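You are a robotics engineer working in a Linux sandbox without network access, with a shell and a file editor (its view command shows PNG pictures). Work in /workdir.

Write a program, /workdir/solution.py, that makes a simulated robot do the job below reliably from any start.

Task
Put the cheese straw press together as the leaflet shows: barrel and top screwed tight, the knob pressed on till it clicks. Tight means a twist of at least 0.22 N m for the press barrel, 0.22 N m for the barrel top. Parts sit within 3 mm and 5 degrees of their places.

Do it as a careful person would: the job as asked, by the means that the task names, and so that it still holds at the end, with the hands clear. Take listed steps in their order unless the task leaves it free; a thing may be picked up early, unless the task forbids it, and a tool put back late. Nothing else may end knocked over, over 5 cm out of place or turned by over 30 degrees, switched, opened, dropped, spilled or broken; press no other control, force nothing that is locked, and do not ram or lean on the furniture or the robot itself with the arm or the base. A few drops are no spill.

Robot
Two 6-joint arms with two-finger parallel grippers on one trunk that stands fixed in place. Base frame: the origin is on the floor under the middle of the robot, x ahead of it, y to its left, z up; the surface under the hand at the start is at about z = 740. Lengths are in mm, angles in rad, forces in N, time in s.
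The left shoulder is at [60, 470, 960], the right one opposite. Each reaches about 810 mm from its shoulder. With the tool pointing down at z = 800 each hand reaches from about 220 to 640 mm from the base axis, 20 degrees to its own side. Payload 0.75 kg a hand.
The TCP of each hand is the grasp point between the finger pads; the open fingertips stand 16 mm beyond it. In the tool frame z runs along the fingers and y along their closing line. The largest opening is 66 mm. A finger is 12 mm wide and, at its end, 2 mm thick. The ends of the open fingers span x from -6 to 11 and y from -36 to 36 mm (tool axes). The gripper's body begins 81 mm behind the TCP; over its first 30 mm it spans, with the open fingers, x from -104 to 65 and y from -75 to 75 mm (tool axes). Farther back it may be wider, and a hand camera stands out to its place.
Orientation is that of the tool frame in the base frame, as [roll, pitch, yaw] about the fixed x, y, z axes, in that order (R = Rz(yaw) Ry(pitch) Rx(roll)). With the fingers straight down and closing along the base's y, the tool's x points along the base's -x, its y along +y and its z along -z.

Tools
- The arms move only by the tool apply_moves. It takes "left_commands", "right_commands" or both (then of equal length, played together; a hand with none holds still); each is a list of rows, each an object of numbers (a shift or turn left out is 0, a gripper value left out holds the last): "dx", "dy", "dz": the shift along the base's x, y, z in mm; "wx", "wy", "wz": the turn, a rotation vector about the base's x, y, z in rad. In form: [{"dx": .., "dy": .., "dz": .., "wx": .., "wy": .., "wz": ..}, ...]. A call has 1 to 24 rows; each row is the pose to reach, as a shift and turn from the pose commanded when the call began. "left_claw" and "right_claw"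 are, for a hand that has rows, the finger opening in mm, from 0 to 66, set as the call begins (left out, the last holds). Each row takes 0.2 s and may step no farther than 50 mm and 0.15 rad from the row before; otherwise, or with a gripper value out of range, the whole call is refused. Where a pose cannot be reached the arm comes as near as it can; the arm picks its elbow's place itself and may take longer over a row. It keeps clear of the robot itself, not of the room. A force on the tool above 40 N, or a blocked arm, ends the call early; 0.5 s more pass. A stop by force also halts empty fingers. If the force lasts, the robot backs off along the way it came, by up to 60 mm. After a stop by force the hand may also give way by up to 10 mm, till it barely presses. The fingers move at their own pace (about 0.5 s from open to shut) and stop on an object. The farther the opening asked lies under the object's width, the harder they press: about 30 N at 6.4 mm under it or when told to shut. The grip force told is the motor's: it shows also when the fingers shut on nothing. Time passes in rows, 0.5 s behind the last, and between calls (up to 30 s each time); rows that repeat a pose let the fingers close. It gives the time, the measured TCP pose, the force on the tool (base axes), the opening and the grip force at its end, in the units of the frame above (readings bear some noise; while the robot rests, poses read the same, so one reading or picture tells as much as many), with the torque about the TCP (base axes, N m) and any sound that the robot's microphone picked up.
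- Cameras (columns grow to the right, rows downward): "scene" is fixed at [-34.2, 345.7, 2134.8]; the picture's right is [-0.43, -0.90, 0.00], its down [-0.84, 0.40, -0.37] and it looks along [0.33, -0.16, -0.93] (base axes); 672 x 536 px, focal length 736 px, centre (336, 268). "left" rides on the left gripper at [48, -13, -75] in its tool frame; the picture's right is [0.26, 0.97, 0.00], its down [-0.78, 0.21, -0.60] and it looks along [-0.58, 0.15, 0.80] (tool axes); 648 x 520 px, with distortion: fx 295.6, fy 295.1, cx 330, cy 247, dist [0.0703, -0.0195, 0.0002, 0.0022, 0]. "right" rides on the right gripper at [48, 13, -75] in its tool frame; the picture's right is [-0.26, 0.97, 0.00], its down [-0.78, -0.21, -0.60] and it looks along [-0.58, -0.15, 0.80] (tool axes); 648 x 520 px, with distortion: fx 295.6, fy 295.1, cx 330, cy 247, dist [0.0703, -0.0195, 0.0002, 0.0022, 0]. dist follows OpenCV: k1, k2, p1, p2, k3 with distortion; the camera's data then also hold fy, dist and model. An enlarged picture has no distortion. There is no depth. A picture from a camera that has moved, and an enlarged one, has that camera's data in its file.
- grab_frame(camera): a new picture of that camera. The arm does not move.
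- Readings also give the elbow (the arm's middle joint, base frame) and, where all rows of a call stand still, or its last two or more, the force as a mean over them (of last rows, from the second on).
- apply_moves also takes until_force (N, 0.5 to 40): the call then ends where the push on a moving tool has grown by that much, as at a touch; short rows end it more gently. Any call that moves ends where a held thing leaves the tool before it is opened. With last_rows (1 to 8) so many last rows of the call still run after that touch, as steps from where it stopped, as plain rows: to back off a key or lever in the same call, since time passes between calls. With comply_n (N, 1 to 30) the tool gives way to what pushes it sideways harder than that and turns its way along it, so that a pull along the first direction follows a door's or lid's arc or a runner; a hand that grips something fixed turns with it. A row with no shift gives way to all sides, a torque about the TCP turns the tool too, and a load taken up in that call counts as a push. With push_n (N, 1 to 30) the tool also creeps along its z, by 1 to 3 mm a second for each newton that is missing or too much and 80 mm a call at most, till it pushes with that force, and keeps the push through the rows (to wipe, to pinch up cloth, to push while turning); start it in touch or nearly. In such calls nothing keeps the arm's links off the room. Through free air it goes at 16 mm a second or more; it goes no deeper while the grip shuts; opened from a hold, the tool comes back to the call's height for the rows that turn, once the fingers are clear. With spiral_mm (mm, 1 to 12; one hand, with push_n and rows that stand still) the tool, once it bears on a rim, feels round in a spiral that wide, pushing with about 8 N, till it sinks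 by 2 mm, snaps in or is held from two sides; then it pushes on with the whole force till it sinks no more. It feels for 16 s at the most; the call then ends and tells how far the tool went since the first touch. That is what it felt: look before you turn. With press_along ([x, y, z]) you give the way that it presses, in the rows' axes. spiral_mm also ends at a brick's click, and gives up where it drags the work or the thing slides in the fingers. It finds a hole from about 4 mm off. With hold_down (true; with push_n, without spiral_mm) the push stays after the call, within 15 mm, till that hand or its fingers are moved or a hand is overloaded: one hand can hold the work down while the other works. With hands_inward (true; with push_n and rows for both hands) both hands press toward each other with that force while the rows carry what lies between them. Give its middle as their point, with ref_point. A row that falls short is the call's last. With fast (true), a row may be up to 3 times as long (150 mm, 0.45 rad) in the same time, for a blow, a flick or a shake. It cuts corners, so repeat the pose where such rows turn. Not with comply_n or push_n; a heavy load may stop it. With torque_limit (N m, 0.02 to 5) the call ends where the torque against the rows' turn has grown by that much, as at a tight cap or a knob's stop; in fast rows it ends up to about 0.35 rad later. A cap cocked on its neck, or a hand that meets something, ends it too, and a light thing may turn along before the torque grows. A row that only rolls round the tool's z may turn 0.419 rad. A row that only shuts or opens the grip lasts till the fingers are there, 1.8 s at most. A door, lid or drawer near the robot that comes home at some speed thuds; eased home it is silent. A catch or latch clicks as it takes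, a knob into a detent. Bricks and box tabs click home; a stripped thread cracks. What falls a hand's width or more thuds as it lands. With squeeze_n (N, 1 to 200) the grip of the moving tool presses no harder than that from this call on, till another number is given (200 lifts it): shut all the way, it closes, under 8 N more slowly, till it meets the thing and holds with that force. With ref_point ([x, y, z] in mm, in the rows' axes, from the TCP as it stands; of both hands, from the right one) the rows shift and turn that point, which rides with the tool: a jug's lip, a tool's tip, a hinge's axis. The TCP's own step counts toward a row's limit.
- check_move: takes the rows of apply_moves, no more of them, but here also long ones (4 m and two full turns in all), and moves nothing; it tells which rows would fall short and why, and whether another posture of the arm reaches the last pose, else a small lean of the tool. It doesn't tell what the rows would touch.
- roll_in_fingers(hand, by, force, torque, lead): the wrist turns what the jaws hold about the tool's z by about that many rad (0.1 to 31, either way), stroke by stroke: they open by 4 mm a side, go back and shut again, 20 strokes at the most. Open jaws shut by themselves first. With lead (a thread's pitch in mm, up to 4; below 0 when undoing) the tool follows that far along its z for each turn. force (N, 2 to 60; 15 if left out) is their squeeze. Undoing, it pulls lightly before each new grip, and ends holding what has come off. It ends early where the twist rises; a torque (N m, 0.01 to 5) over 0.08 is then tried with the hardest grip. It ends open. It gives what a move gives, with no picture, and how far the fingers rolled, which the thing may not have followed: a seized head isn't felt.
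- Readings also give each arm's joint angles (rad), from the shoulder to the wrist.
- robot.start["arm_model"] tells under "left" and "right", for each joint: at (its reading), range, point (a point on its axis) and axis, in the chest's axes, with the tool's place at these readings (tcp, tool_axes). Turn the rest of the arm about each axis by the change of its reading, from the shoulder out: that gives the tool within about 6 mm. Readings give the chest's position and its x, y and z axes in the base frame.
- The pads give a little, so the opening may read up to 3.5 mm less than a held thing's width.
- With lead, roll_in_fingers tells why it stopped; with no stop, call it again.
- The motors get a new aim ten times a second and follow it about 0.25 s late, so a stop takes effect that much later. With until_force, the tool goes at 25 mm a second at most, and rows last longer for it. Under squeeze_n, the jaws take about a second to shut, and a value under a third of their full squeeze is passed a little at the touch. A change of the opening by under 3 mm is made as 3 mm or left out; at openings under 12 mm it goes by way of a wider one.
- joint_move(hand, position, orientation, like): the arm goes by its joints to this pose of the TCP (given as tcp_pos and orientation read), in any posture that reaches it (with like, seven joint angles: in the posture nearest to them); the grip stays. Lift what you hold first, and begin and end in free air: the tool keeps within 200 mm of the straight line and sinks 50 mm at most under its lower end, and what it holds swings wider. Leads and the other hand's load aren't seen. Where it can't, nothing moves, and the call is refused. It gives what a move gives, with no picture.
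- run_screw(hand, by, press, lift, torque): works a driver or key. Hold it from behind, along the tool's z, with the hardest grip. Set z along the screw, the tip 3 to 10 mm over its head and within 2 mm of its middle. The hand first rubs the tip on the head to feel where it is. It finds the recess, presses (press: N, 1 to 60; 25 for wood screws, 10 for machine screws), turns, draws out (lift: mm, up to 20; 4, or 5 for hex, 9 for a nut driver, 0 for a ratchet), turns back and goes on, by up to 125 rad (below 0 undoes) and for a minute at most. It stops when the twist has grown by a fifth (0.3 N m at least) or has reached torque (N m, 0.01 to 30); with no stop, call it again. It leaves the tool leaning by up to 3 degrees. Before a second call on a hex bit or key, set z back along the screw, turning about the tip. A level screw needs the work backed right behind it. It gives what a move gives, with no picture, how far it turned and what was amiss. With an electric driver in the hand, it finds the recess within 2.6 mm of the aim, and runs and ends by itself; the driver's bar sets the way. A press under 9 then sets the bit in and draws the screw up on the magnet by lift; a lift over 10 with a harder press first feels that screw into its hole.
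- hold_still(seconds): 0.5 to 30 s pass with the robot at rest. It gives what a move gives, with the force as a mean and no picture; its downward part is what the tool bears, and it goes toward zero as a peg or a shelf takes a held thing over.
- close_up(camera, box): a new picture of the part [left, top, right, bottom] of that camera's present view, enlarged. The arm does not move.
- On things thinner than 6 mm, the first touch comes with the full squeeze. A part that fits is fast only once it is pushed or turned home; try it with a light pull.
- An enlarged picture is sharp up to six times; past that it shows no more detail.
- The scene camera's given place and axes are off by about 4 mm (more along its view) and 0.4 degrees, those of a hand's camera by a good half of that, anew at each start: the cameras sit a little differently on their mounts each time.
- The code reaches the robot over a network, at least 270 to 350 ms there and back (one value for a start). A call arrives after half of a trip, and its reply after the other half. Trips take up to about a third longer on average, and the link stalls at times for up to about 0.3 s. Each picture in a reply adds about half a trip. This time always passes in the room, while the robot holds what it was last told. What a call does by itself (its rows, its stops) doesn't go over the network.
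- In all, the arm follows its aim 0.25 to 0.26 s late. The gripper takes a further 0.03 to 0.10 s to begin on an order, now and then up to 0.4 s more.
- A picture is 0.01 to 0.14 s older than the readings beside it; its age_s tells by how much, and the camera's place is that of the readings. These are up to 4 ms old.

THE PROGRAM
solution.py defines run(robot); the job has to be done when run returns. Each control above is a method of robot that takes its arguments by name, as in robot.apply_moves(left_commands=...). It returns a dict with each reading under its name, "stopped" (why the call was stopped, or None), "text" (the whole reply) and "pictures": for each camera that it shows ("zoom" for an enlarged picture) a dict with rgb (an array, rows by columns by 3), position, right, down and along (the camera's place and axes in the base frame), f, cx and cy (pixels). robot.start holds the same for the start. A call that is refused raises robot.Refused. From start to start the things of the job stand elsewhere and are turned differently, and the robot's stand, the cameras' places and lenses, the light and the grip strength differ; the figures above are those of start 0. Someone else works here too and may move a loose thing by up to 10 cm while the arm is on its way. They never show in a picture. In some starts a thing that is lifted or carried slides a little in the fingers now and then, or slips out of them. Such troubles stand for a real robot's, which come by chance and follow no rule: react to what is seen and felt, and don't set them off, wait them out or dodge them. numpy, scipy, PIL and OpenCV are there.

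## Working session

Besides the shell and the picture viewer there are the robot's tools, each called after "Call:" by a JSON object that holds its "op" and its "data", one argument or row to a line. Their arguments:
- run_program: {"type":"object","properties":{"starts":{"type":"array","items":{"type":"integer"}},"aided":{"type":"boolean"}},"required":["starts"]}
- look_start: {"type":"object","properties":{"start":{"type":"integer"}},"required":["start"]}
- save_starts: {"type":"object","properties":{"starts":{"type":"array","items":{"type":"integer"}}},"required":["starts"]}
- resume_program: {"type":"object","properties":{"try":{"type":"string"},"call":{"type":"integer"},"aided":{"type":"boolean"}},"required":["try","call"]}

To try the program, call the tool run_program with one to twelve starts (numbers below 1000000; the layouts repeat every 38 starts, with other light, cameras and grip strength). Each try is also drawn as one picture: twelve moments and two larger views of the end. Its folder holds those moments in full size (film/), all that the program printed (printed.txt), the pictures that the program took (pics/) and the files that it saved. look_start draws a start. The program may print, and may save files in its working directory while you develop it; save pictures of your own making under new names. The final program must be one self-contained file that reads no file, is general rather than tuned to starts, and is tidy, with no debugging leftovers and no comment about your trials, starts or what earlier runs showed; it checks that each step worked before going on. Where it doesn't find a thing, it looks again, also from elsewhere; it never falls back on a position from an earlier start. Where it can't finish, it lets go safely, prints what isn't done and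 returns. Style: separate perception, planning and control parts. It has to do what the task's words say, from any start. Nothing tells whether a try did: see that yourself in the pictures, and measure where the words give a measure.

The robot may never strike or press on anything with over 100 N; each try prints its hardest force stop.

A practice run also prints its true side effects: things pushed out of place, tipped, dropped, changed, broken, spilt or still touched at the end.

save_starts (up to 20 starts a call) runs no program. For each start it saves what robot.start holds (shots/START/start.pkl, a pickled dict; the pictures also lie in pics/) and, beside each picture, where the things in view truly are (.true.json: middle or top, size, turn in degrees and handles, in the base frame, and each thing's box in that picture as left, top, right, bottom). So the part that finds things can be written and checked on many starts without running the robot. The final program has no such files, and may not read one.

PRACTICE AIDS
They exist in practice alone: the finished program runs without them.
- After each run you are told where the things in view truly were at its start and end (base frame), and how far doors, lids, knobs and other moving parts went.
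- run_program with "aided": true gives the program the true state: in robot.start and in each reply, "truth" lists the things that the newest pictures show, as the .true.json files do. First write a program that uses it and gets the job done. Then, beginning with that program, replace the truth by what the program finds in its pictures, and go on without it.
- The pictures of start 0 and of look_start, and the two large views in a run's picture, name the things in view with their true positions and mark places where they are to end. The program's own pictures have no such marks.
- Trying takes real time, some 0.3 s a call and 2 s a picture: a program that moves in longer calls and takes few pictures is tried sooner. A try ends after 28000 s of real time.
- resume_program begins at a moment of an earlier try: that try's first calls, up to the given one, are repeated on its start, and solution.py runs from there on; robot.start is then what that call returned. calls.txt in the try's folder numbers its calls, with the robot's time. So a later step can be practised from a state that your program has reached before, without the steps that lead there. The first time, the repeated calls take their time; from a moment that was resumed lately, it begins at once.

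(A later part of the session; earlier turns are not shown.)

```bash
cd /workdir; cat src/40_outline.py src/45_finding.py
```

```text
# ======================================================================================
# Perception: fitting a part's outline to pictures
# ======================================================================================

SEARCH_OFFSETS = np.arange(-7.0, 8.0)


def outline(view, part, spacing, screens=()):
    """The part's edges that a view shows: points, tangents and weights."""
    points, tangents, weights = part.shape.edges(transform(inverse(part.frame), view.eye), spacing)
    points = transform(part.frame, points)
    seen = view.sees(points, screens)
    return points[seen], tangents[seen] @ part.frame[:3, :3].T, weights[seen]


def in_picture(view, points, tangents):
    """The pixels of edge points, and the directions across the edges there."""
    pixels = view.project(points)
    along = view.project(points + 0.1 * tangents) - pixels
    return pixels, along[:, ::-1] * [1.0, -1.0] / np.maximum(np.linalg.norm(along, axis=1), 1e-9)[:, None]


def level_for(pixels):
    """The halving of a picture after which so many pixels have become about one."""
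    return int(np.clip(round(math.log2(max(pixels, 1.0))), 0, 4))


def edges_across(view, pixels, across, level):
    """Along a short line across each point: the offsets (pixels) and strengths of the picture's edges."""
    step = 2.0 ** level
    lines = pixels[:, None] / step + across[:, None] * SEARCH_OFFSETS[:, None]
    along = across[:, None, ::-1] * [1.0, -1.0]
    left, middle, right = (sample(view.shades(level), lines + k * along) for k in (-1.5, 0.0, 1.5))
    shades = (left + middle + right) / 3.0
    slope = np.linalg.norm(shades[:, 2:] - shades[:, :-2], axis=-1) / 2.0
    skew = np.linalg.norm(right - left, axis=-1)[:, 2:-2] / 3.0
    before, peak, after = slope[:, :-2], slope[:, 1:-1], slope[:, 2:]
    offsets = SEARCH_OFFSETS[2:-2] + (after - before) / np.maximum(4.0 * peak - 2.0 * (before + after), 1e-6)
    strength = peak ** 2 / (peak ** 2 + 6.0 * skew ** 2 + EDGE_STEP ** 2)
    is_peak = (peak >= before) & (peak > after)
    return np.where(is_peak, offsets, 0.0) * step, strength * is_peak


def pose_spread(shift, tilt, spin=0.3, axes=np.eye(3)):
    """The covariance of a pose from its spreads along and about some axes."""
    both = np.kron(np.eye(2), axes)
    return both @ np.diag(np.concatenate([np.ones(3) * shift, np.ones(2) * tilt, [spin]]) ** 2) @ both.T


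class Fit:
    """A part's pose, moved from a guess until its outline lies on the edges in some views.

    The guess counts by its covariance, which is about the pivot (the part's middle unless given).
    Each view may lie aside by what its camera's pose is unsure of.
    """

    def __init__(self, part, views, spread, screens=(), pivot=None):
        self.part = Part(part.shape, part.frame)
        self.guess, self.screens = part.frame, screens
        self.views = [view for view in views if view.inside(view.project(part.rims)).mean() > 0.15]
        self.pivot = np.array([0.0, 0.0, part.shape.height / 2.0]) if pivot is None else transform(inverse(part.frame), pivot)
        self.slips = np.zeros((len(self.views), 2))
        self.trust = np.diag([0.0] * 6 + [(view.doubt * view.scale_at(part.middle)) ** -2.0
                                          for view in self.views for _ in "uv"])
        self.trust[:6, :6] = np.linalg.inv(spread)
        self.spread = spread
        self.score = self.seen = 0.0

    def settle(self, reaches, spacing=None):
        """One step for each reach (mm): how far from the model an edge is still taken for its own."""
        spacing = spacing or self.part.shape.size / 14.0
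        for reach in reaches:
            self._step(reach, spacing)
        return self

    def _step(self, reach, spacing):
        frame = self.part.frame
        pivot = transform(frame, self.pivot)
        away = np.concatenate([pivot - transform(self.guess, self.pivot), difference(self.guess, frame)[3:], self.slips.ravel()])
        matrix, pull = self.trust.copy(), -self.trust @ away
        matched = total = 0.0
        for index, view in enumerate(self.views):
            points, tangents, weights = outline(view, self.part, spacing, self.screens)
            if len(points) == 0:
                continue
            pixels, across = in_picture(view, points, tangents)
            scale = view.scale_at(self.part.middle)
            width = max(reach * scale, 0.9)
            offsets, strength = edges_across(view, pixels + self.slips[index], across, level_for(width / 1.7))
            claim = strength * np.exp(-0.5 * (offsets / width) ** 2)
            found = claim.sum(axis=1) + 1e-9
            local = (points - view.eye) @ view.frame[:3, :3]
            gradient = np.c_[across, -np.sum(across * local[:, :2], axis=1) / local[:, 2]] @ view.frame[:3, :3].T
            gradient *= view.focal / local[:, 2:]
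            rows = np.zeros((len(points), len(pull)))
            rows[:, :3], rows[:, 3:6] = gradient, np.cross(points - pivot, gradient)
            rows[:, 6 + 2 * index:8 + 2 * index] = across
            weighted = rows.T * (weights * found / (found + 0.25) * min(1.0, spacing / 4.0) / width ** 2)
            matrix += weighted @ rows
            pull += weighted @ (np.sum(claim * offsets, axis=1) / found)
            worth = min(scale, 2.0) * spacing
            matched, total = matched + worth * weights @ claim.max(axis=1), total + worth * weights.sum()
        covariance = np.linalg.inv(matrix)
        step = covariance @ pull
        turn = rotation(step[3:6])
        self.part.frame = pose(pivot + step[:3] + turn @ (frame[:3, 3] - pivot), turn @ frame[:3, :3])
        self.slips += step[6:].reshape(-1, 2)
        self.spread, self.score, self.seen = covariance[:6, :6], matched / (total + 10.0), total


# ======================================================================================
# Perception: finding the table, the boards and the parts
# ======================================================================================

MAP_STEP = 4.0
GOOD_FIT, POOR_FIT = 0.5, 0.36


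def ramp(values, none, full):
    return np.clip((values - none) / (full - none), 0.0, 1.0)


def tint(shades, colour):
    """How much shades, taken relative to the table's wood, look like a colour."""
    light, red, blue = np.moveaxis(shades, -1, 0)
    if colour == "wood":
        return ramp(np.hypot(red, blue), 0.22, 0.12)
    if colour == "copper":
        return ramp(red, 0.1, 0.25) * ramp(red, 1.0, 0.8) * ramp(blue, 0.17, 0.07) * ramp(red + blue, -0.05, 0.1)
    if colour == "red":
        return ramp(red, 0.3, 0.6) * ramp(blue + 0.2 * red, 0.12, 0.24)
    if colour == "brass":
        return ramp(blue, -0.08, -0.2) * ramp(red + blue, 0.1, -0.05)
    grey = ramp(0.75 * blue - 0.65 * red, 0.05, 0.2) * ramp(red, 0.08, 0.0)
    return grey * {"white": ramp(light, -0.35, 0.05), "black": ramp(light, -0.15, -0.4), "steel": 1.0}[colour]


def table_grid(height, front=160.0, back=900.0, right=-600.0, left=1000.0):
    x, y = np.meshgrid(np.arange(front, back, MAP_STEP), np.arange(right, left, MAP_STEP), indexing="ij")
    return np.stack([x, y, np.full(x.shape, height)], axis=-1)


def shades_at(view, points, blur):
    level = level_for(blur * view.scale_at(points.reshape(-1, 3).mean(axis=0)))
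    return sample(view.shades(level), view.project(points) / 2.0 ** level)


def wood_shades(views):
    """The shades of the table's wood, as each camera shows them."""
    grid = table_grid(TABLE_Z, 300.0, 700.0, -300.0, 640.0)[::3, ::3]
    samples = {}
    for view in views:
        samples.setdefault(view.camera, []).append(shades_at(view, grid, 2.0)[view.sees(grid)])
    return {camera: np.median(np.concatenate(found), axis=0) for camera, found in samples.items()}


def table_map(views, grid, measure, behind=None):
    """The mean over the views of a measure of their shades, on a level grid, and where none sees it."""
    total, count = np.zeros(grid.shape[:2]), np.zeros(grid.shape[:2])
    for view in views:
        seen = view.sees(grid)
        if behind is not None:
            seen &= behind(view.eye + (grid - view.eye) * (view.eye[2] - TABLE_Z) / (view.eye[2] - grid[0, 0, 2]))
        if seen.any():
            level = level_for(2.0 * view.scale_at(grid[seen].mean(axis=0)))
            total[seen] += measure(sample(view.shades(level), view.project(grid) / 2.0 ** level)[seen] - view.wood)
            count += seen
    return (total / np.maximum(count, 1.0)).astype(np.float32), count == 0


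def find_table(views):
    """The table's front and left edges: where its wood ends."""
    grid = table_grid(TABLE_Z)
    wood, unseen = table_map(views, grid, lambda shades: tint(shades, "wood"))
    votes = np.where(unseen, -0.05, wood - 0.5)
    x, y = grid[:, 0, 0], grid[0, :, 1]
    left = y[np.cumsum(votes[x > 300.0].sum(axis=0)).argmax()]
    front = x[::-1][np.cumsum(votes[::-1, (y < left) & (y > left - TABLE_LENGTH)].sum(axis=1)).argmax()]
    return float(front), float(left)


def find_boards(views, world):
    """Rectangles of the boards' size that are paler and yellower than the table round them."""
    grid = table_grid(TABLE_Z + BOARD_SIZE[2])
    pale, unseen = table_map(views, grid, lambda shades: np.clip(
        shades[..., 0] - 2.0 * (shades[..., 1] + shades[..., 2]), -0.6, 0.6) * tint(shades, "wood"))
    pale[unseen] = 0.0
    slopes = [np.clip(cv2.Sobel(pale, cv2.CV_32F, *order, scale=0.125), -0.05, 0.05) for order in ((0, 1), (1, 0))]
    offsets = table_grid(0.0, -200.0, 201.0, -200.0, 201.0)
    turns = np.radians(np.arange(0.0, 180.0, 1.5))
    best, best_turn = np.zeros(pale.shape, np.float32), np.zeros(pale.shape)
    for turn in turns:
        inside = ramp(Block(pose(axes=rot_z(turn)), BOARD_SIZE + 100.0 * UP).distance(offsets), 4.0, -4.0)
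        kernels = np.gradient(inside.astype(np.float32))
        score = sum(cv2.filter2D(slope, -1, kernel, borderType=cv2.BORDER_CONSTANT) for slope, kernel in zip(slopes, kernels))
        best_turn[score > best] = turn
        best = np.maximum(best, score)
    boards = []
    best[~world.on_table(grid, 60.0)] = 0.0
    while best.max() > 4.0:
        spot = np.unravel_index(best.argmax(), best.shape)
        boards.append(Block(pose(grid[spot] - UP * BOARD_SIZE[2] / 2.0, rot_z(best_turn[spot])), BOARD_SIZE))
        boards[-1].score = best.max()
        best[boards[-1].distance(grid) < 115.0] = 0.0
    return boards


def colour_spots(views, world, shape, height, around):
    """Places on a level grid where a patch of the part's colour and size stands out, the clearest first."""
    grid = table_grid(height, *around)
    share, _ = table_map(views, grid, lambda shades: tint(shades, shape.colour), world.on_table)
    blur = shape.radius / 1.5 / MAP_STEP
    patch = cv2.GaussianBlur(share, (0, 0), blur) - 0.7 * cv2.GaussianBlur(share, (0, 0), 2.5 * blur)
    peaks = (patch == cv2.dilate(patch, np.ones((9, 9)))) & (patch > max(0.04, 0.25 * patch.max()))
    return grid[peaks][np.argsort(-patch[peaks])]


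def lying_poses(shape, tilt, spot, floor):
    """The ways in which a part can lie at this tilt with its coloured middle over a spot."""
    if abs(math.sin(tilt)) > 0.1:
        turns = np.linspace(0.0, 2 * math.pi, int(max(10.0, 0.8 * shape.size)), endpoint=False)
    else:
        turns = np.linspace(0.0, math.pi, 1 if shape.wings is None else 18, endpoint=False)
    for turn in turns:
        axes = rot_z(turn) @ rot_y(tilt)
        foot = spot - axes[:, 2] * shape.bulk
        yield pose([foot[0], foot[1], floor - (shape.rims @ axes[2]).min()], axes)


def best_views(views, points, count):
    """The views that show some points best, from as many different places as there are."""
    centre = points.mean(axis=0)
    worth = np.array([view.sees(points).mean() ** 2 * min(view.scale_at(centre), 2.5) ** 0.5 for view in views])
    chosen = []
    while len(chosen) < count and worth.max() > 0.1:
        chosen.append(views[worth.argmax()])
        worth *= [norm(view.eye - chosen[-1].eye) > 5.0 for view in views]
    return chosen


def likeness(part, views, shifts, blur, screens=()):
    """How well the edges and the colour in the views go with a part, for each of some shifts."""
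    edges, colours, length, count = np.zeros(len(shifts)), np.zeros(len(shifts)), 0.0, 0
    for view in views:
        points, tangents, weights = outline(view, part, part.shape.size / 7.0, screens)
        faces = transform(part.frame, part.shape.faces(transform(inverse(part.frame), view.eye)))
        faces = faces[view.sees(faces, screens)]
        if len(points):
            across = in_picture(view, points, tangents)[1]
            level = level_for(blur * view.scale_at(part.middle))
            grain = sample(view.grain(level), view.project(points + shifts[:, None]) / 2.0 ** level, cv2.BORDER_CONSTANT)
            edges += (grain[..., 0] * (across[:, 0] ** 2 - across[:, 1] ** 2)
                      + grain[..., 1] * 2.0 * across[:, 0] * across[:, 1]) @ weights
            length += weights.sum()
        if len(faces):
            colours += tint(shades_at(view, faces + shifts[:, None], 0.7) - view.wood, part.shape.colour).sum(axis=1)
            count += len(faces)
    return edges / (length + 12.0), colours / (count + 1.0)


def level_shifts(reach, step):
    return np.array([(x, y, 0.0) for x in np.arange(-reach, reach + 0.1, step) for y in np.arange(-reach, reach + 0.1, step)])


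def slide_onto(part, views, shifts, blur, screens=()):
    """The part at that shift which goes best with the views, and how well it does."""
    edges, colours = likeness(part, views, shifts, blur, screens)
    worth = edges + 0.25 * colours
    return float(worth.max()), Part(part.shape, shifted(part.frame, shifts[worth.argmax()]))


def merit(fit):
    """How sure a fit is, from 0 to about 1, by its edges and its colour."""
    colour = likeness(fit.part, fit.views, np.zeros((1, 3)), 1.0, fit.screens)[1][0]
    needed = 0.25 if fit.part.shape.colour == "steel" else 0.6
    return fit.score * (0.4 + 0.6 * min(1.0, colour / needed))


def fits_at(shape, spot, tilts, views, world):
    """For each way to lie, the best fit of a part near a spot."""
    around = spot + np.array(list(itertools.product((-1.0, 0.0, 1.0), repeat=3))) * [0.6 * shape.size, 0.6 * shape.size, 10.0]
    views = best_views(views, around, 5)
    shifts = level_shifts(max(9.0, 0.3 * min(shape.size, 60.0)), 3.0)
    for tilt in tilts if views else ():
        guesses = [slide_onto(Part(shape, frame), views[:3], shifts, 2.5)
                   for frame in lying_poses(shape, tilt, spot, world.floor_at(spot))]
        worth, part = max(guesses, key=lambda guess: guess[0])
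        if worth > 0.25:
            yield Fit(part, views, pose_spread(5.0, 0.15, 0.15)).settle((4.0, 3.0, 3.0, 2.0, 2.0, 1.4, 1.0, 0.7, 0.5))


def evidence(fit):
    """Of fits to the same thing, the one that explains the most edges is the true one."""
    return fit.seen ** 0.3 * (merit(fit) - 0.25) * (1.1 if fit.part.tilt < 0.4 else 1.0)


def find_parts(names, views, world, around=None):
    """The best fit for each of the named parts that the views show, no two in one place."""
    around = around or (world.table_front - 20.0, 900.0, max(-600.0, world.table_left - TABLE_LENGTH), world.table_left)
    found = []
    for name in names:
        shape = SHAPES[name]
        searches = [(TABLE_Z + 17.0, shape.rests)]
        if name == "barrel":
            searches = [(TABLE_Z + 28.0, shape.rests), (TABLE_Z + 100.0, shape.rests[:2])]
        for height, tilts in searches:
            for spot in colour_spots(views, world, shape, height, around)[:4]:
                fits = list(fits_at(shape, spot, tilts, views, world))
                if fits:
                    found.append(max(fits, key=evidence))
    taken = [part for part in world.parts.values() if part.frame is not None and part.name not in names]
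    result = {}
    for fit in sorted(found, key=merit, reverse=True):
        core = np.array([fit.part.at(share * fit.part.shape.height) for share in (0.05, 0.5)])
        if fit.part.name not in result and merit(fit) > POOR_FIT and all(part.distance(core).min() > 4.0 for part in taken):
            result[fit.part.name] = fit
            taken.append(fit.part)
    return result, found
```

```bash
cd /workdir; cat src/35_calibration.py src/50_routes.py src/60_control.py
```

```text
# ======================================================================================
# Perception: calibrating the arms and cameras on the leaflet's print
# ======================================================================================

LEAFLET_WIDTH, LEAFLET_LENGTH, LEAFLET_DEPTH = 420.0, 305.0, 195.0
LEAFLET_LEAN = math.radians(30.0)
ARM_SPREAD = np.array([0.015, 0.007, 0.007, 0.04, 0.035, 0.045] + [2.5, 2.5, 1.5, 0.006, 0.006, 0.001]
                      + [2.2, 2.2, 3.5] + [0.004] * 3)
SCENE_SPREAD = np.array([4.0, 4.0, 8.0, 0.007, 0.007, 0.007])
VIEW_SPREAD = np.array([0.12] * 3 + [0.0003] * 3)


def leaflet_frame(x, y, yaw=0.0, lean=LEAFLET_LEAN):
    """Origin in the middle of the foot; x to the reader's right, y up the page, z to the reader."""
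    back = heading(yaw)
    right, up = np.cross(back, UP), back * math.sin(lean) + UP * math.cos(lean)
    return pose([x, y, TABLE_Z], np.stack([right, up, np.cross(right, up)], axis=1))


def page_grid(sheet, left, right, bottom, top, step=1.0):
    u, v = np.meshgrid(np.arange(left, right, step), np.arange(top, bottom, -step))
    return transform(sheet, np.stack([u, v, np.zeros_like(u)], axis=-1))


def page_picture(view, grid):
    """The grey picture as it falls on the page, with its light evened out."""
    gray = cv2.cvtColor(view.rgb, cv2.COLOR_RGB2GRAY)
    gray = sample(gray, view.project(grid)).astype(np.float32)
    paper = cv2.GaussianBlur(cv2.dilate(gray, np.ones((15, 15), np.uint8)), (0, 0), 9)
    return np.clip(230.0 * gray / np.maximum(paper, 60.0), 0, 255).astype(np.uint8)


def guess_leaflet(view):
    """Where a page that faces the robot holds the most print in the scene picture."""
    best = (-1.0, None)
    for x in np.arange(560.0, 800.0, 30.0):
        grid = page_grid(leaflet_frame(x, 200.0), -750, 750, 0, LEAFLET_LENGTH, 2.0)
        page = page_picture(view, grid).astype(np.float32)
        ink = (np.abs(page - cv2.GaussianBlur(page, (0, 0), 2)) > 12) & view.inside(view.project(grid))
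        energy = np.convolve(ink.sum(axis=0), np.ones(int(LEAFLET_WIDTH / 2)), "same")
        if energy.max() > best[0]:
            best = (energy.max(), leaflet_frame(x, grid[0, int(energy.argmax()), 1]))
    return best[1]


def band_pass(gray, blur):
    gray = gray.astype(np.float32)
    return cv2.GaussianBlur(gray, (0, 0), blur) - cv2.GaussianBlur(gray, (0, 0), 5.0)


def follow_patches(first, second, corners, half=12, reach=4):
    """Where the patches round the first image's corners lie in the second, and how alike they are."""
    moved, likeness = corners.copy(), np.zeros(len(corners))
    for k, (u, v) in enumerate(corners.astype(int)):
        wide = half + reach
        score = cv2.matchTemplate(second[v - wide:v + wide + 1, u - wide:u + wide + 1],
                                  first[v - half:v + half + 1, u - half:u + half + 1], cv2.TM_CCOEFF_NORMED)
        row, column = np.unravel_index(score.argmax(), score.shape)
        if 0 < row < 2 * reach and 0 < column < 2 * reach:
            s = score[row - 1:row + 2, column - 1:column + 2].astype(float)
            twist = (s[0, 0] + s[2, 2] - s[0, 2] - s[2, 0]) / 4
            curve = np.array([[s[1, 0] + s[1, 2] - 2 * s[1, 1], twist], [twist, s[0, 1] + s[2, 1] - 2 * s[1, 1]]])
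            if np.linalg.eigvalsh(curve)[1] < -0.01:
                slope = np.array([s[1, 2] - s[1, 0], s[2, 1] - s[0, 1]]) / 2
                moved[k] += np.array([column, row]) - reach - np.linalg.solve(curve, slope)
                likeness[k] = s[1, 1]
    return moved, likeness


def match_print(reference, views, sheet):
    """Corners of the print in the reference view, and where each other view shows them."""
    grid = page_grid(sheet, -330, 330, -70, LEAFLET_LENGTH + 70)
    sift, matcher = cv2.SIFT_create(1200), cv2.BFMatcher()
    master = page_picture(reference, grid)
    master_keys, master_marks = sift.detectAndCompute(master, None)
    soft_master = band_pass(master, 1.7)
    corners = cv2.goodFeaturesToTrack(soft_master, 240, 0.01, 12, blockSize=11).reshape(-1, 2)
    corners = corners[np.all((corners > 20) & (corners < np.array(master.shape[::-1]) - 20), axis=1)]

    def to_pixels(view, spots):
        return view.project(sample(grid.astype(np.float32), spots[None])[0])

    matches = []
    for view in views:
        page = page_picture(view, grid)
        keys, marks = sift.detectAndCompute(page, None)
        if marks is None or len(keys) < 20:
            continue
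        pairs = [a for a, b in matcher.knnMatch(master_marks, marks, 2) if a.distance < 0.8 * b.distance]
        if len(pairs) < 15:
            continue
        warp, agree = cv2.findHomography(np.float32([master_keys[p.queryIdx].pt for p in pairs]),
                                         np.float32([keys[p.trainIdx].pt for p in pairs]), cv2.RANSAC, 3.0)
        if warp is None or agree.sum() < 15:
            continue
        aligned = cv2.warpPerspective(page, warp, page.shape[::-1], flags=cv2.INTER_LINEAR | cv2.WARP_INVERSE_MAP)
        moved, likeness = follow_patches(soft_master, band_pass(aligned, 1.3), corners)
        pixels = to_pixels(view, cv2.perspectiveTransform(moved[None], warp)[0])
        good = np.flatnonzero((likeness > 0.85) & view.inside(pixels, 8))
        if len(good) < 30:
            continue
        agree = cv2.findHomography(corners[good], moved[good], cv2.RANSAC, 1.0)[1].ravel() > 0
        if agree.sum() >= 25:
            matches.append((view, to_pixels(reference, corners[good[agree]]), pixels[good[agree]]))
    return matches


def calibrate(reference, matches, kins, sheet):
    """Set the arms' errors so that all views agree on a flat page.

    Returns the scene camera's correction, the page's frame and the misfit that is left (pixels).
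    """
    spread = np.concatenate([ARM_SPREAD, ARM_SPREAD, SCENE_SPREAD, [80.0, 0.3, 0.0005]]
                            + [VIEW_SPREAD] * len(matches))
    errors_of = {"left": slice(0, 18), "right": slice(18, 36)}
    shared = 45

    def unpack(scaled):
        values = scaled * spread
        for hand in HANDS:
            kins[hand].set_errors(values[errors_of[hand]])
        page = leaflet_frame(sheet[0, 3] + values[42], sheet[1, 3], values[43], LEAFLET_LEAN + values[44])
        return nudge(values[36:42]), page, values[shared:].reshape(-1, 6)

    def misfits(scaled):
        scene_error, page, slack = unpack(scaled)
        result = []
        for (view, seen_first, seen), own in zip(matches, slack):
            place_view(view, kins[view.camera])
            spots = reference.on_plane(seen_first, page[:3, 3], page[:3, 2], reference.read_frame @ scene_error)
            result.append((view.project(spots, view.frame @ nudge(own)) - seen).ravel())
        return np.concatenate(result)

    starts = np.cumsum([0] + [2 * len(m[2]) for m in matches])
    scaled = np.zeros(len(spread))
    for noise in (20.0, 5.0, 1.0, 0.3, 0.2, 0.2, 0.2):
        misfit = misfits(scaled)
        jacobian = np.zeros((len(misfit), len(scaled)))
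        for k in range(shared + 6):
            columns = [k] if k < shared else list(range(k, len(scaled), 6))
            probe = scaled.copy()
            probe[columns] += 1e-3
            change = (misfits(probe) - misfit) / 1e-3
            if k < shared:
                jacobian[:, k] = change
            else:
                for index, column in enumerate(columns):
                    jacobian[starts[index]:starts[index + 1], column] = change[starts[index]:starts[index + 1]]
        weight = 1.0 / (noise ** 2 + misfit ** 2 / 4.0)
        trust = np.ones(len(scaled))
        trust[shared:] = np.repeat(1.0 / np.maximum(1.0, np.sum(scaled[shared:].reshape(-1, 6) ** 2, axis=1) / 12.0), 6)
        scaled -= np.linalg.solve(jacobian.T @ (jacobian * weight[:, None]) + np.diag(trust),
                                  jacobian.T @ (weight * misfit) + trust * scaled)
    misfit = float(np.median(np.abs(misfits(scaled))))
    scene_error, page, slack = unpack(scaled)
    return scene_error, page, misfit, slack


def centre_leaflet(sheet, views):
    """Slide the page's frame sideways onto the pale band that the leaflet makes above the table."""
    grid = page_grid(sheet, -450, 450, 10, 110, 2.0)
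    votes, counts = np.zeros(grid.shape[1]), np.full(grid.shape[1], 1e-6)
    for view in views:
        pixels = view.project(grid)
        colour = sample(view.rgb, pixels).astype(np.float32) + 10.0
        seen = view.inside(pixels) & (colour.max(axis=2) > 80)
        if seen[:, 180:270].mean() < 0.3:
            continue
        blueness = np.log(colour[..., 2] / colour[..., 0])
        paper = np.percentile(blueness[:, 180:270][seen[:, 180:270]], 60)
        votes += (seen & (blueness > paper - 0.2)).sum(axis=0)
        counts += seen.sum(axis=0)
    score = np.convolve(votes / counts, np.ones(int(LEAFLET_WIDTH / 2)), "same")
    return shifted(sheet, sheet[:3, 0] * (2.0 * int(score.argmax()) - 450.0))


# ======================================================================================
# Planning: clearance, routes and places to look from
# ======================================================================================

SIGHT = unit([-0.3, 0.0, 0.95])
WRIST_GAP = 0.3


class Space:
    """The room that one arm, with what it holds, has among given obstacles."""

    def __init__(self, arm, obstacles, opening=None, load=None):
        self.kin, self.obstacles = arm.kin, obstacles
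        self.balls = hand_balls(arm.hand, arm.opening if opening is None else opening)
        if load is not None:
            self.balls = np.vstack([self.balls, np.c_[load, np.zeros(len(load))]])

    def clearance(self, path):
        """The smallest gap, for each set of joints on a path."""
        upper, fore, hand = map(np.array, zip(*(arm_balls(self.kin, q, self.balls) for q in path)))
        balls = np.concatenate([upper[:, 3:], fore, hand], axis=1)
        gaps = [(obstacle.distance(balls[..., :3]) - balls[..., 3]).min(axis=1) for obstacle in self.obstacles]
        own = np.linalg.norm(hand[:, :, None, :3] - upper[:, None, :, :3], axis=-1)
        gaps.append((own - hand[:, :, None, 3] - upper[:, None, :, 3]).min(axis=(1, 2)))
        return np.min(gaps, axis=0)

    def is_free(self, path, margin):
        """Whether a path keeps the margin, which may be less only on the way from and to its ends."""
        tips = np.array([self.kin.forward(q)[:3, 3] for q in path])
        gaps = self.clearance(path)
        ramps = [gaps[end] - 1.5 + 0.2 * np.linalg.norm(tips - tips[end], axis=1) for end in (0, -1)]
        return bool(np.all(gaps >= np.minimum(margin, np.minimum(*ramps))))


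def postures(kin, tool, near):
    """The usable ways to reach a pose, the one nearest to given joints first."""
    found = []
    for side in (1.0, -1.0):
        joints = kin.solve(tool, np.array([0.0, 0.0, 0.0, 0.0, side, 0.0]))
        if (joints is not None and kin.room(joints).min() > 0.06 and joints[2] > 0.42
                and abs(joints[4]) > WRIST_GAP and abs(joints[3]) < 2.0):
            found.append(joints)
    return sorted(found, key=lambda joints: travel_cost(near, joints))


def travel_cost(a, b):
    return float(np.abs(a - b) @ [1.0, 1.0, 1.0, 0.6, 0.6, 0.25]) + 2.0 * (a[4] * b[4] < 0)


def straight_path(kin, begin, goal):
    """Joints along the straight way from given joints to a pose; None where the arm cannot follow it."""
    first = kin.forward(begin)
    step = difference(first, goal)
    count = int(max(norm(step[:3]) / 10.0, norm(step[3:]) / 0.06)) + 1
    path = [begin]
    for k in range(count):
        joints = kin.solve(blend(first, goal, (k + 1) / count), path[-1])
        if joints is None or kin.room(joints).min() < 0.0 or np.abs(joints - path[-1]).max() > 0.3:
            return None
        path.append(joints)
    return path[1:]


def joint_path(begin, end):
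    """Even steps between two sets of joints; the wrist does not roll while it is nearly straight."""
    count = int(np.max(np.abs(end - begin) / [0.04, 0.04, 0.05, 0.1, 0.08, 0.15])) + 1
    path = np.linspace(begin, end, count + 1)[1:]
    bent = np.abs(path[:, 4]) > WRIST_GAP - 0.05
    if bent.any():
        path[:, [3, 5]] = begin[[3, 5]] + np.outer(np.cumsum(bent) / bent.sum(), (end - begin)[[3, 5]])
    return list(path)


def raised(kin, joints, rise):
    """A path that goes up by so much, drawing in towards the shoulder where the reach asks for it."""
    if rise == 0.0:
        return []
    tool = kin.forward(joints)
    inward = unit((kin.shoulder - tool[:3, 3]) * [1.0, 1.0, 0.0])
    for share in (0.0, 0.3, 0.7):
        path = straight_path(kin, joints, shifted(tool, rise * (UP + share * inward)))
        if path is not None and path[-1][2] > min(0.35, joints[2]):
            return path
    return None


def plan_route(space, begin, end, margin=28.0):
    """A free path between two sets of joints: the lowest one that goes up, across and down."""
    kin = space.kin
    rises = sorted(itertools.product((0.0, 40.0, 90.0, 160.0, 240.0), repeat=2), key=sum)
    ups = {rise: raised(kin, begin, rise) for rise, _ in rises}
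    downs = {rise: raised(kin, end, rise) for rise, _ in rises}
    detours = np.random.default_rng(0).normal(size=(8, 6)) * [0.3, 0.25, 0.25, 0.0, 0.0, 0.0] + [0, -0.45, 0.15, 0, 0, 0]
    for wanted in (margin, margin / 2.0):
        for detour in (None, *detours):
            for first, last in rises if detour is None else rises[::6]:
                if ups[first] is None or downs[last] is None:
                    continue
                head, tail = [begin] + ups[first], downs[last][::-1] + [end]
                stops = [head[-1], tail[0]]
                if detour is not None:
                    stops.insert(1, np.clip((head[-1] + tail[0]) / 2.0 + detour, kin.low + 0.4, kin.high - 0.4))
                path = head + [q for a, b in zip(stops, stops[1:]) for q in joint_path(a, b)] + tail[1:]
                if space.is_free(path, wanted):
                    return path[1:]
    return None


def bearing(kin, point):
    return math.atan2(point[1] - kin.shoulder[1], point[0] - kin.shoulder[0])


def aimed_tool(kin, axes, target, distance):
    """The tool pose with these axes whose camera has the target in the part of its view that is free."""
    return pose(target - axes @ (SIGHT * distance + kin.mount[:3, 3]), axes)


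def vantages(space, near, target, distance, tilts=(0.0, 0.25, 0.5, 0.75, -0.25), swings=(0.0, 0.5, -0.5, 1.0, -1.0)):
    """Free joints from which the hand's camera sees a target, the plainest first."""
    for swing, tilt in sorted(itertools.product(swings, tilts), key=lambda pair: abs(pair[0]) + abs(pair[1] - tilts[0])):
        axes = tool_axes(bearing(space.kin, target) + swing, tilt)
        for joints in postures(space.kin, aimed_tool(space.kin, axes, target, distance), near):
            if space.clearance([joints])[0] > 22.0:
                yield joints


def leaflet_stations(space, sheet, count, seed):
    """Joints, as unlike each other as can be, from which the hand's camera sees the leaflet."""
    random = np.random.default_rng(seed)
    choices = []
    for _ in range(6000):
        target = transform(sheet, [random.uniform(-90.0, 90.0), random.uniform(110.0, 190.0), 0.0])
        axes = tool_axes(random.uniform(-1.3, 1.7), random.uniform(0.2, 1.5), random.uniform(-math.pi, math.pi))
        if (axes @ SIGHT) @ sheet[:3, 2] > -0.55:
            continue
        joints = space.kin.solve(aimed_tool(space.kin, axes, target, random.uniform(280.0, 540.0)))
        if (joints is not None and space.kin.room(joints).min() > 0.3 and joints[4] > 0.4 and abs(joints[3]) < 1.5
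                and space.clearance([joints])[0] > 40.0):
            choices.append(joints)
            if len(choices) == 70:
                break
    if len(choices) < count:
        raise Trouble("there is no room to look at the leaflet")
    spots = np.array(choices) * [2.5, 2.0, 2.0, 1.2, 1.5, 0.6]
    chosen = [0]
    while len(chosen) < count:
        chosen.append(int(cdist(spots, spots[chosen]).min(axis=1).argmax()))
    return sorted((choices[k] for k in chosen), key=lambda joints: joints[5] - joints[3])


def resting_joints(arm, obstacles, eye):
    """A folded posture off the table in which the arm hides least of it from the scene camera."""
    x, y, z = np.meshgrid(np.arange(280.0, 830.0, 60.0), np.arange(-350.0, 700.0, 60.0), (TABLE_Z, TABLE_Z + 150.0))
    watched = np.stack([x, y, z], axis=-1)[(z == TABLE_Z) | ((x > 680.0) & (y > -50.0) & (y < 520.0))]
    space = Space(arm, obstacles, 66.0)
    choices = [np.array([waist, lift, bend, 0.0, 1.55, 0.0]) for waist in (-0.9, -0.45, 0.0, 0.45)
               for lift, bend in ((-0.45, 1.95), (-0.6, 2.25))]
    choices = [joints for joints, gap in zip(choices, space.clearance(choices)) if gap > 25.0]
    return min(choices, key=lambda joints: 4.0 * joints[0] + np.sum(
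        Balls(np.vstack(arm_balls(arm.kin, joints, space.balls))).hides(watched, eye)))


# ======================================================================================
# Control: the arms
# ======================================================================================

ROW_KEYS = ("dx", "dy", "dz", "wx", "wy", "wz")
STIFFNESS = np.array([43.0, 265.0, 227.0, 10.4, 37.0, 10.4])
JOINT_SCATTER = np.array([0.001, 0.003, 0.002, 0.0015, 0.0015, 0.0015])
AIM_DRIFT = np.array([0.6] * 3 + [0.0015] * 3)
FAST, BRISK, SLOW, CREEP = (40.0, 0.125), (22.0, 0.08), (8.0, 0.04), (2.0, 0.012)


class Arm:
    """One arm's readings and its aim, which has to lead the soft joints by their sag and friction."""

    def __init__(self, rig, hand):
        self.rig, self.hand = rig, hand
        self.nominal = Kinematics(rig.robot.start, hand)
        self.kin = Kinematics(rig.robot.start, hand)
        self.held = None
        self.friction_trim = np.zeros(6)
        self.read(rig.robot.start)
        self.lose_aim()

    def read(self, reply):
        rough = np.array(reply[self.hand + "_joint angles"])[Kinematics.REAL_JOINTS]
        read = pose(reply[self.hand + "_tcp_pos"], from_rpy(reply[self.hand + "_orientation"]))
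        weight = np.array([0.01] * 3 + [1.0] * 3)
        self.joints = rough + np.linalg.lstsq(
            np.vstack([self.nominal.jacobian(rough) * weight[:, None], np.eye(6)]),
            np.concatenate([difference(self.nominal.forward(rough), read) * weight, np.zeros(6)]), rcond=None)[0]
        self.force = np.array(reply.get(self.hand + "_mean force", reply[self.hand + "_ft_force"]))
        self.torque = np.array(reply[self.hand + "_torque"])
        self.opening = reply[self.hand + "_opening"]
        self.grip = reply[self.hand + "_finger_force"]

    @property
    def tool(self):
        return self.kin.forward(self.joints)

    def lose_aim(self):
        """After a stop the aim is known only as far as the readings tell."""
        self.aim = self.joints + self.lead(self.joints, np.zeros(6))
        self.doubt = np.diag([12.0] * 3 + [0.03] * 3) ** 2

    def lead(self, joints, direction):
        """How far the aim has to lie ahead of joints that move in this direction."""
        load = self.kin.weight_torques(joints)
        sag = np.array([0.0, -0.005 - 0.0026 * load[1], -0.0055, -0.012 * load[3], 0.0015 - 0.011 * load[4], 0.0])
        friction = np.array([0.0025, 0.006 + 0.002 * abs(load[1]), 0.0075, 0.0028, 0.0036, 0.0028])
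        return sag + (friction + self.friction_trim) * direction

    def strain(self, joints, force, point=None):
        """The further lead with which the tool pushes with a force (N) at a point."""
        return self.kin.jacobian(joints, point)[:3].T @ np.asarray(force, float) / 1000.0 / STIFFNESS

    def send(self, aims, claw=None, **options):
        """Play aims as rows, with more rows where a step is too long; tells why it stopped, if it did."""
        poses = [self.nominal.forward(self.aim)]
        steps = [self.aim]
        for aim in aims:
            step = difference(poses[-1], self.nominal.forward(aim))
            count = int(max(norm(step[:3]) / 47.0, norm(step[3:]) / 0.145)) + 1
            steps += list(np.linspace(steps[-1], aim, count + 1)[1:])
            poses += [self.nominal.forward(q) for q in steps[-count:]]
        if claw is not None:
            options[self.hand + "_claw"] = float(np.clip(claw, 0.0, 66.0))
        for first in range(0, len(steps) - 1, 24):
            rows = [dict(zip(ROW_KEYS, map(float, difference(poses[first], p)))) for p in poses[first + 1:first + 25]]
            reply = self.rig.call("apply_moves", **{self.hand + "_commands": rows}, **options)
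            if reply["stopped"]:
                self.lose_aim()
                if "now the measured one" in reply["text"]:
                    self.aim = self.joints.copy()
                return reply["stopped"]
            self.aim = steps[first + len(rows)]
        return None

    def pace_path(self, path, pace):
        """Joints along a path, one for each row, gathering and losing speed gently."""
        poses = [self.nominal.forward(q) for q in path]
        steps = [difference(a, b) for a, b in zip(poses, poses[1:])]
        cost = [max(norm(s[:3]) / pace[0], norm(s[3:]) / pace[1], np.abs(b - a).max() / (1.5 * pace[1]), 1e-6)
                for s, a, b in zip(steps, path, path[1:])]
        along = np.concatenate([[0.0], np.cumsum(cost)])
        for count in itertools.count(1):
            speeds = np.minimum(1.0, np.minimum(0.5 * np.arange(1, count + 1), 0.3 * np.arange(count, 0, -1)))
            if speeds.sum() >= along[-1]:
                marks = np.cumsum(speeds) * along[-1] / speeds.sum()
                return np.array([np.interp(marks, along, column) for column in np.array(path).T]).T

    def follow(self, path, pace=FAST, claw=None, rest=2, free=True, push=None, **options):
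        """Take the joints along a path from where they are; in free air, learn from where they end."""
        begin = self.joints
        rows = self.pace_path([begin] + list(path), pace)
        direction, turning_point, aims = np.zeros(6), begin.copy(), []
        for joints in rows:
            moved = joints - turning_point
            fresh = np.abs(moved) > 0.0015
            direction[fresh] = np.sign(moved[fresh])
            turning_point[fresh] = joints[fresh]
            aims.append(joints + self.lead(joints, direction) + (0.0 if push is None else self.strain(joints, push)))
        stopped = self.send(aims + aims[-1:] * rest, claw, **options)
        if stopped is None and free and rest > 0:
            self.learn(rows[-1] - self.joints, direction, np.abs(rows[-1] - begin))
        return stopped

    def learn(self, shortfall, direction, travel):
        """Book what the joints fell short by on the aim, and a little of it on their friction."""
        self.doubt += np.diag(AIM_DRIFT * (0.15 + min(travel.max() / 0.3, 1.0))) ** 2
        jacobian = self.nominal.jacobian(self.joints)
        inverted = np.linalg.pinv(jacobian, 1e-5)
        doubt = inverted @ self.doubt @ inverted.T
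        gain = doubt @ np.linalg.inv(doubt + np.diag(np.where(travel > 0.012, JOINT_SCATTER, 4.0 * JOINT_SCATTER)) ** 2)
        self.aim = self.aim - gain @ shortfall
        self.doubt = jacobian @ (doubt - gain @ doubt) @ jacobian.T
        left_over = np.clip(shortfall - gain @ shortfall, -0.004, 0.004)
        self.friction_trim = np.clip(self.friction_trim + 0.2 * (travel > 0.012) * direction * left_over, -0.002, 0.004)

    def straight(self, goal, begin=None):
        """Joints along the straight way to a pose."""
        joints = self.joints if begin is None else begin
        first = self.kin.forward(joints)
        step = difference(first, goal)
        count = int(max(norm(step[:3]) / 10.0, norm(step[3:]) / 0.06)) + 1
        path = []
        for k in range(count):
            joints = self.kin.solve(blend(first, goal, (k + 1) / count), joints)
            if joints is None or self.kin.room(joints).min() < 0.0:
                raise Trouble("the %s hand cannot go straight on from here" % self.hand)
            path.append(joints)
        return path

    def glide(self, goal, pace=BRISK, **options):
        return self.follow(self.straight(goal), pace, **options)

    def set_claw(self, opening, **options):
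        rows = 2 + int(abs(self.opening - opening) / 25.0)
        return self.send([self.joints + self.lead(self.joints, np.zeros(6))] * rows, opening, **options)


class Rig:
    """The link to the robot: its arms, its cameras and its microphone."""

    def __init__(self, robot):
        self.robot = robot
        self.arms = {hand: Arm(self, hand) for hand in HANDS}
        self.scene_error = np.eye(4)
        self.reply = robot.start

    def call(self, tool, **arguments):
        self.reply = getattr(self.robot, tool)(**arguments)
        for arm in self.arms.values():
            arm.read(self.reply)
        return self.reply

    def camera_frame(self, camera):
        if camera == "scene":
            return picture_pose(self.robot.start["pictures"]["scene"]) @ self.scene_error
        return self.arms[camera].tool @ self.arms[camera].kin.mount

    def look(self, camera, points=None, margin=0.0):
        """A picture, enlarged to take in just these points and a margin (mm) round them."""
        lens = self.robot.start["pictures"][camera]
        if points is None:
            picture = undistorted(self.robot.grab_frame(camera=camera)["pictures"][camera])
        else:
            box = zoom_box(lens, transform(inverse(self.camera_frame(camera)), np.atleast_2d(points)), margin)
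            picture = self.robot.close_up(camera=camera, box=box)["pictures"]["zoom"]
        if camera == "scene":
            view = View(picture, camera)
            view.frame = view.read_frame @ self.scene_error
        else:
            arm = self.arms[camera]
            view = View(picture, camera, arm.nominal, arm.joints)
            place_view(view, arm.kin)
        return view
```

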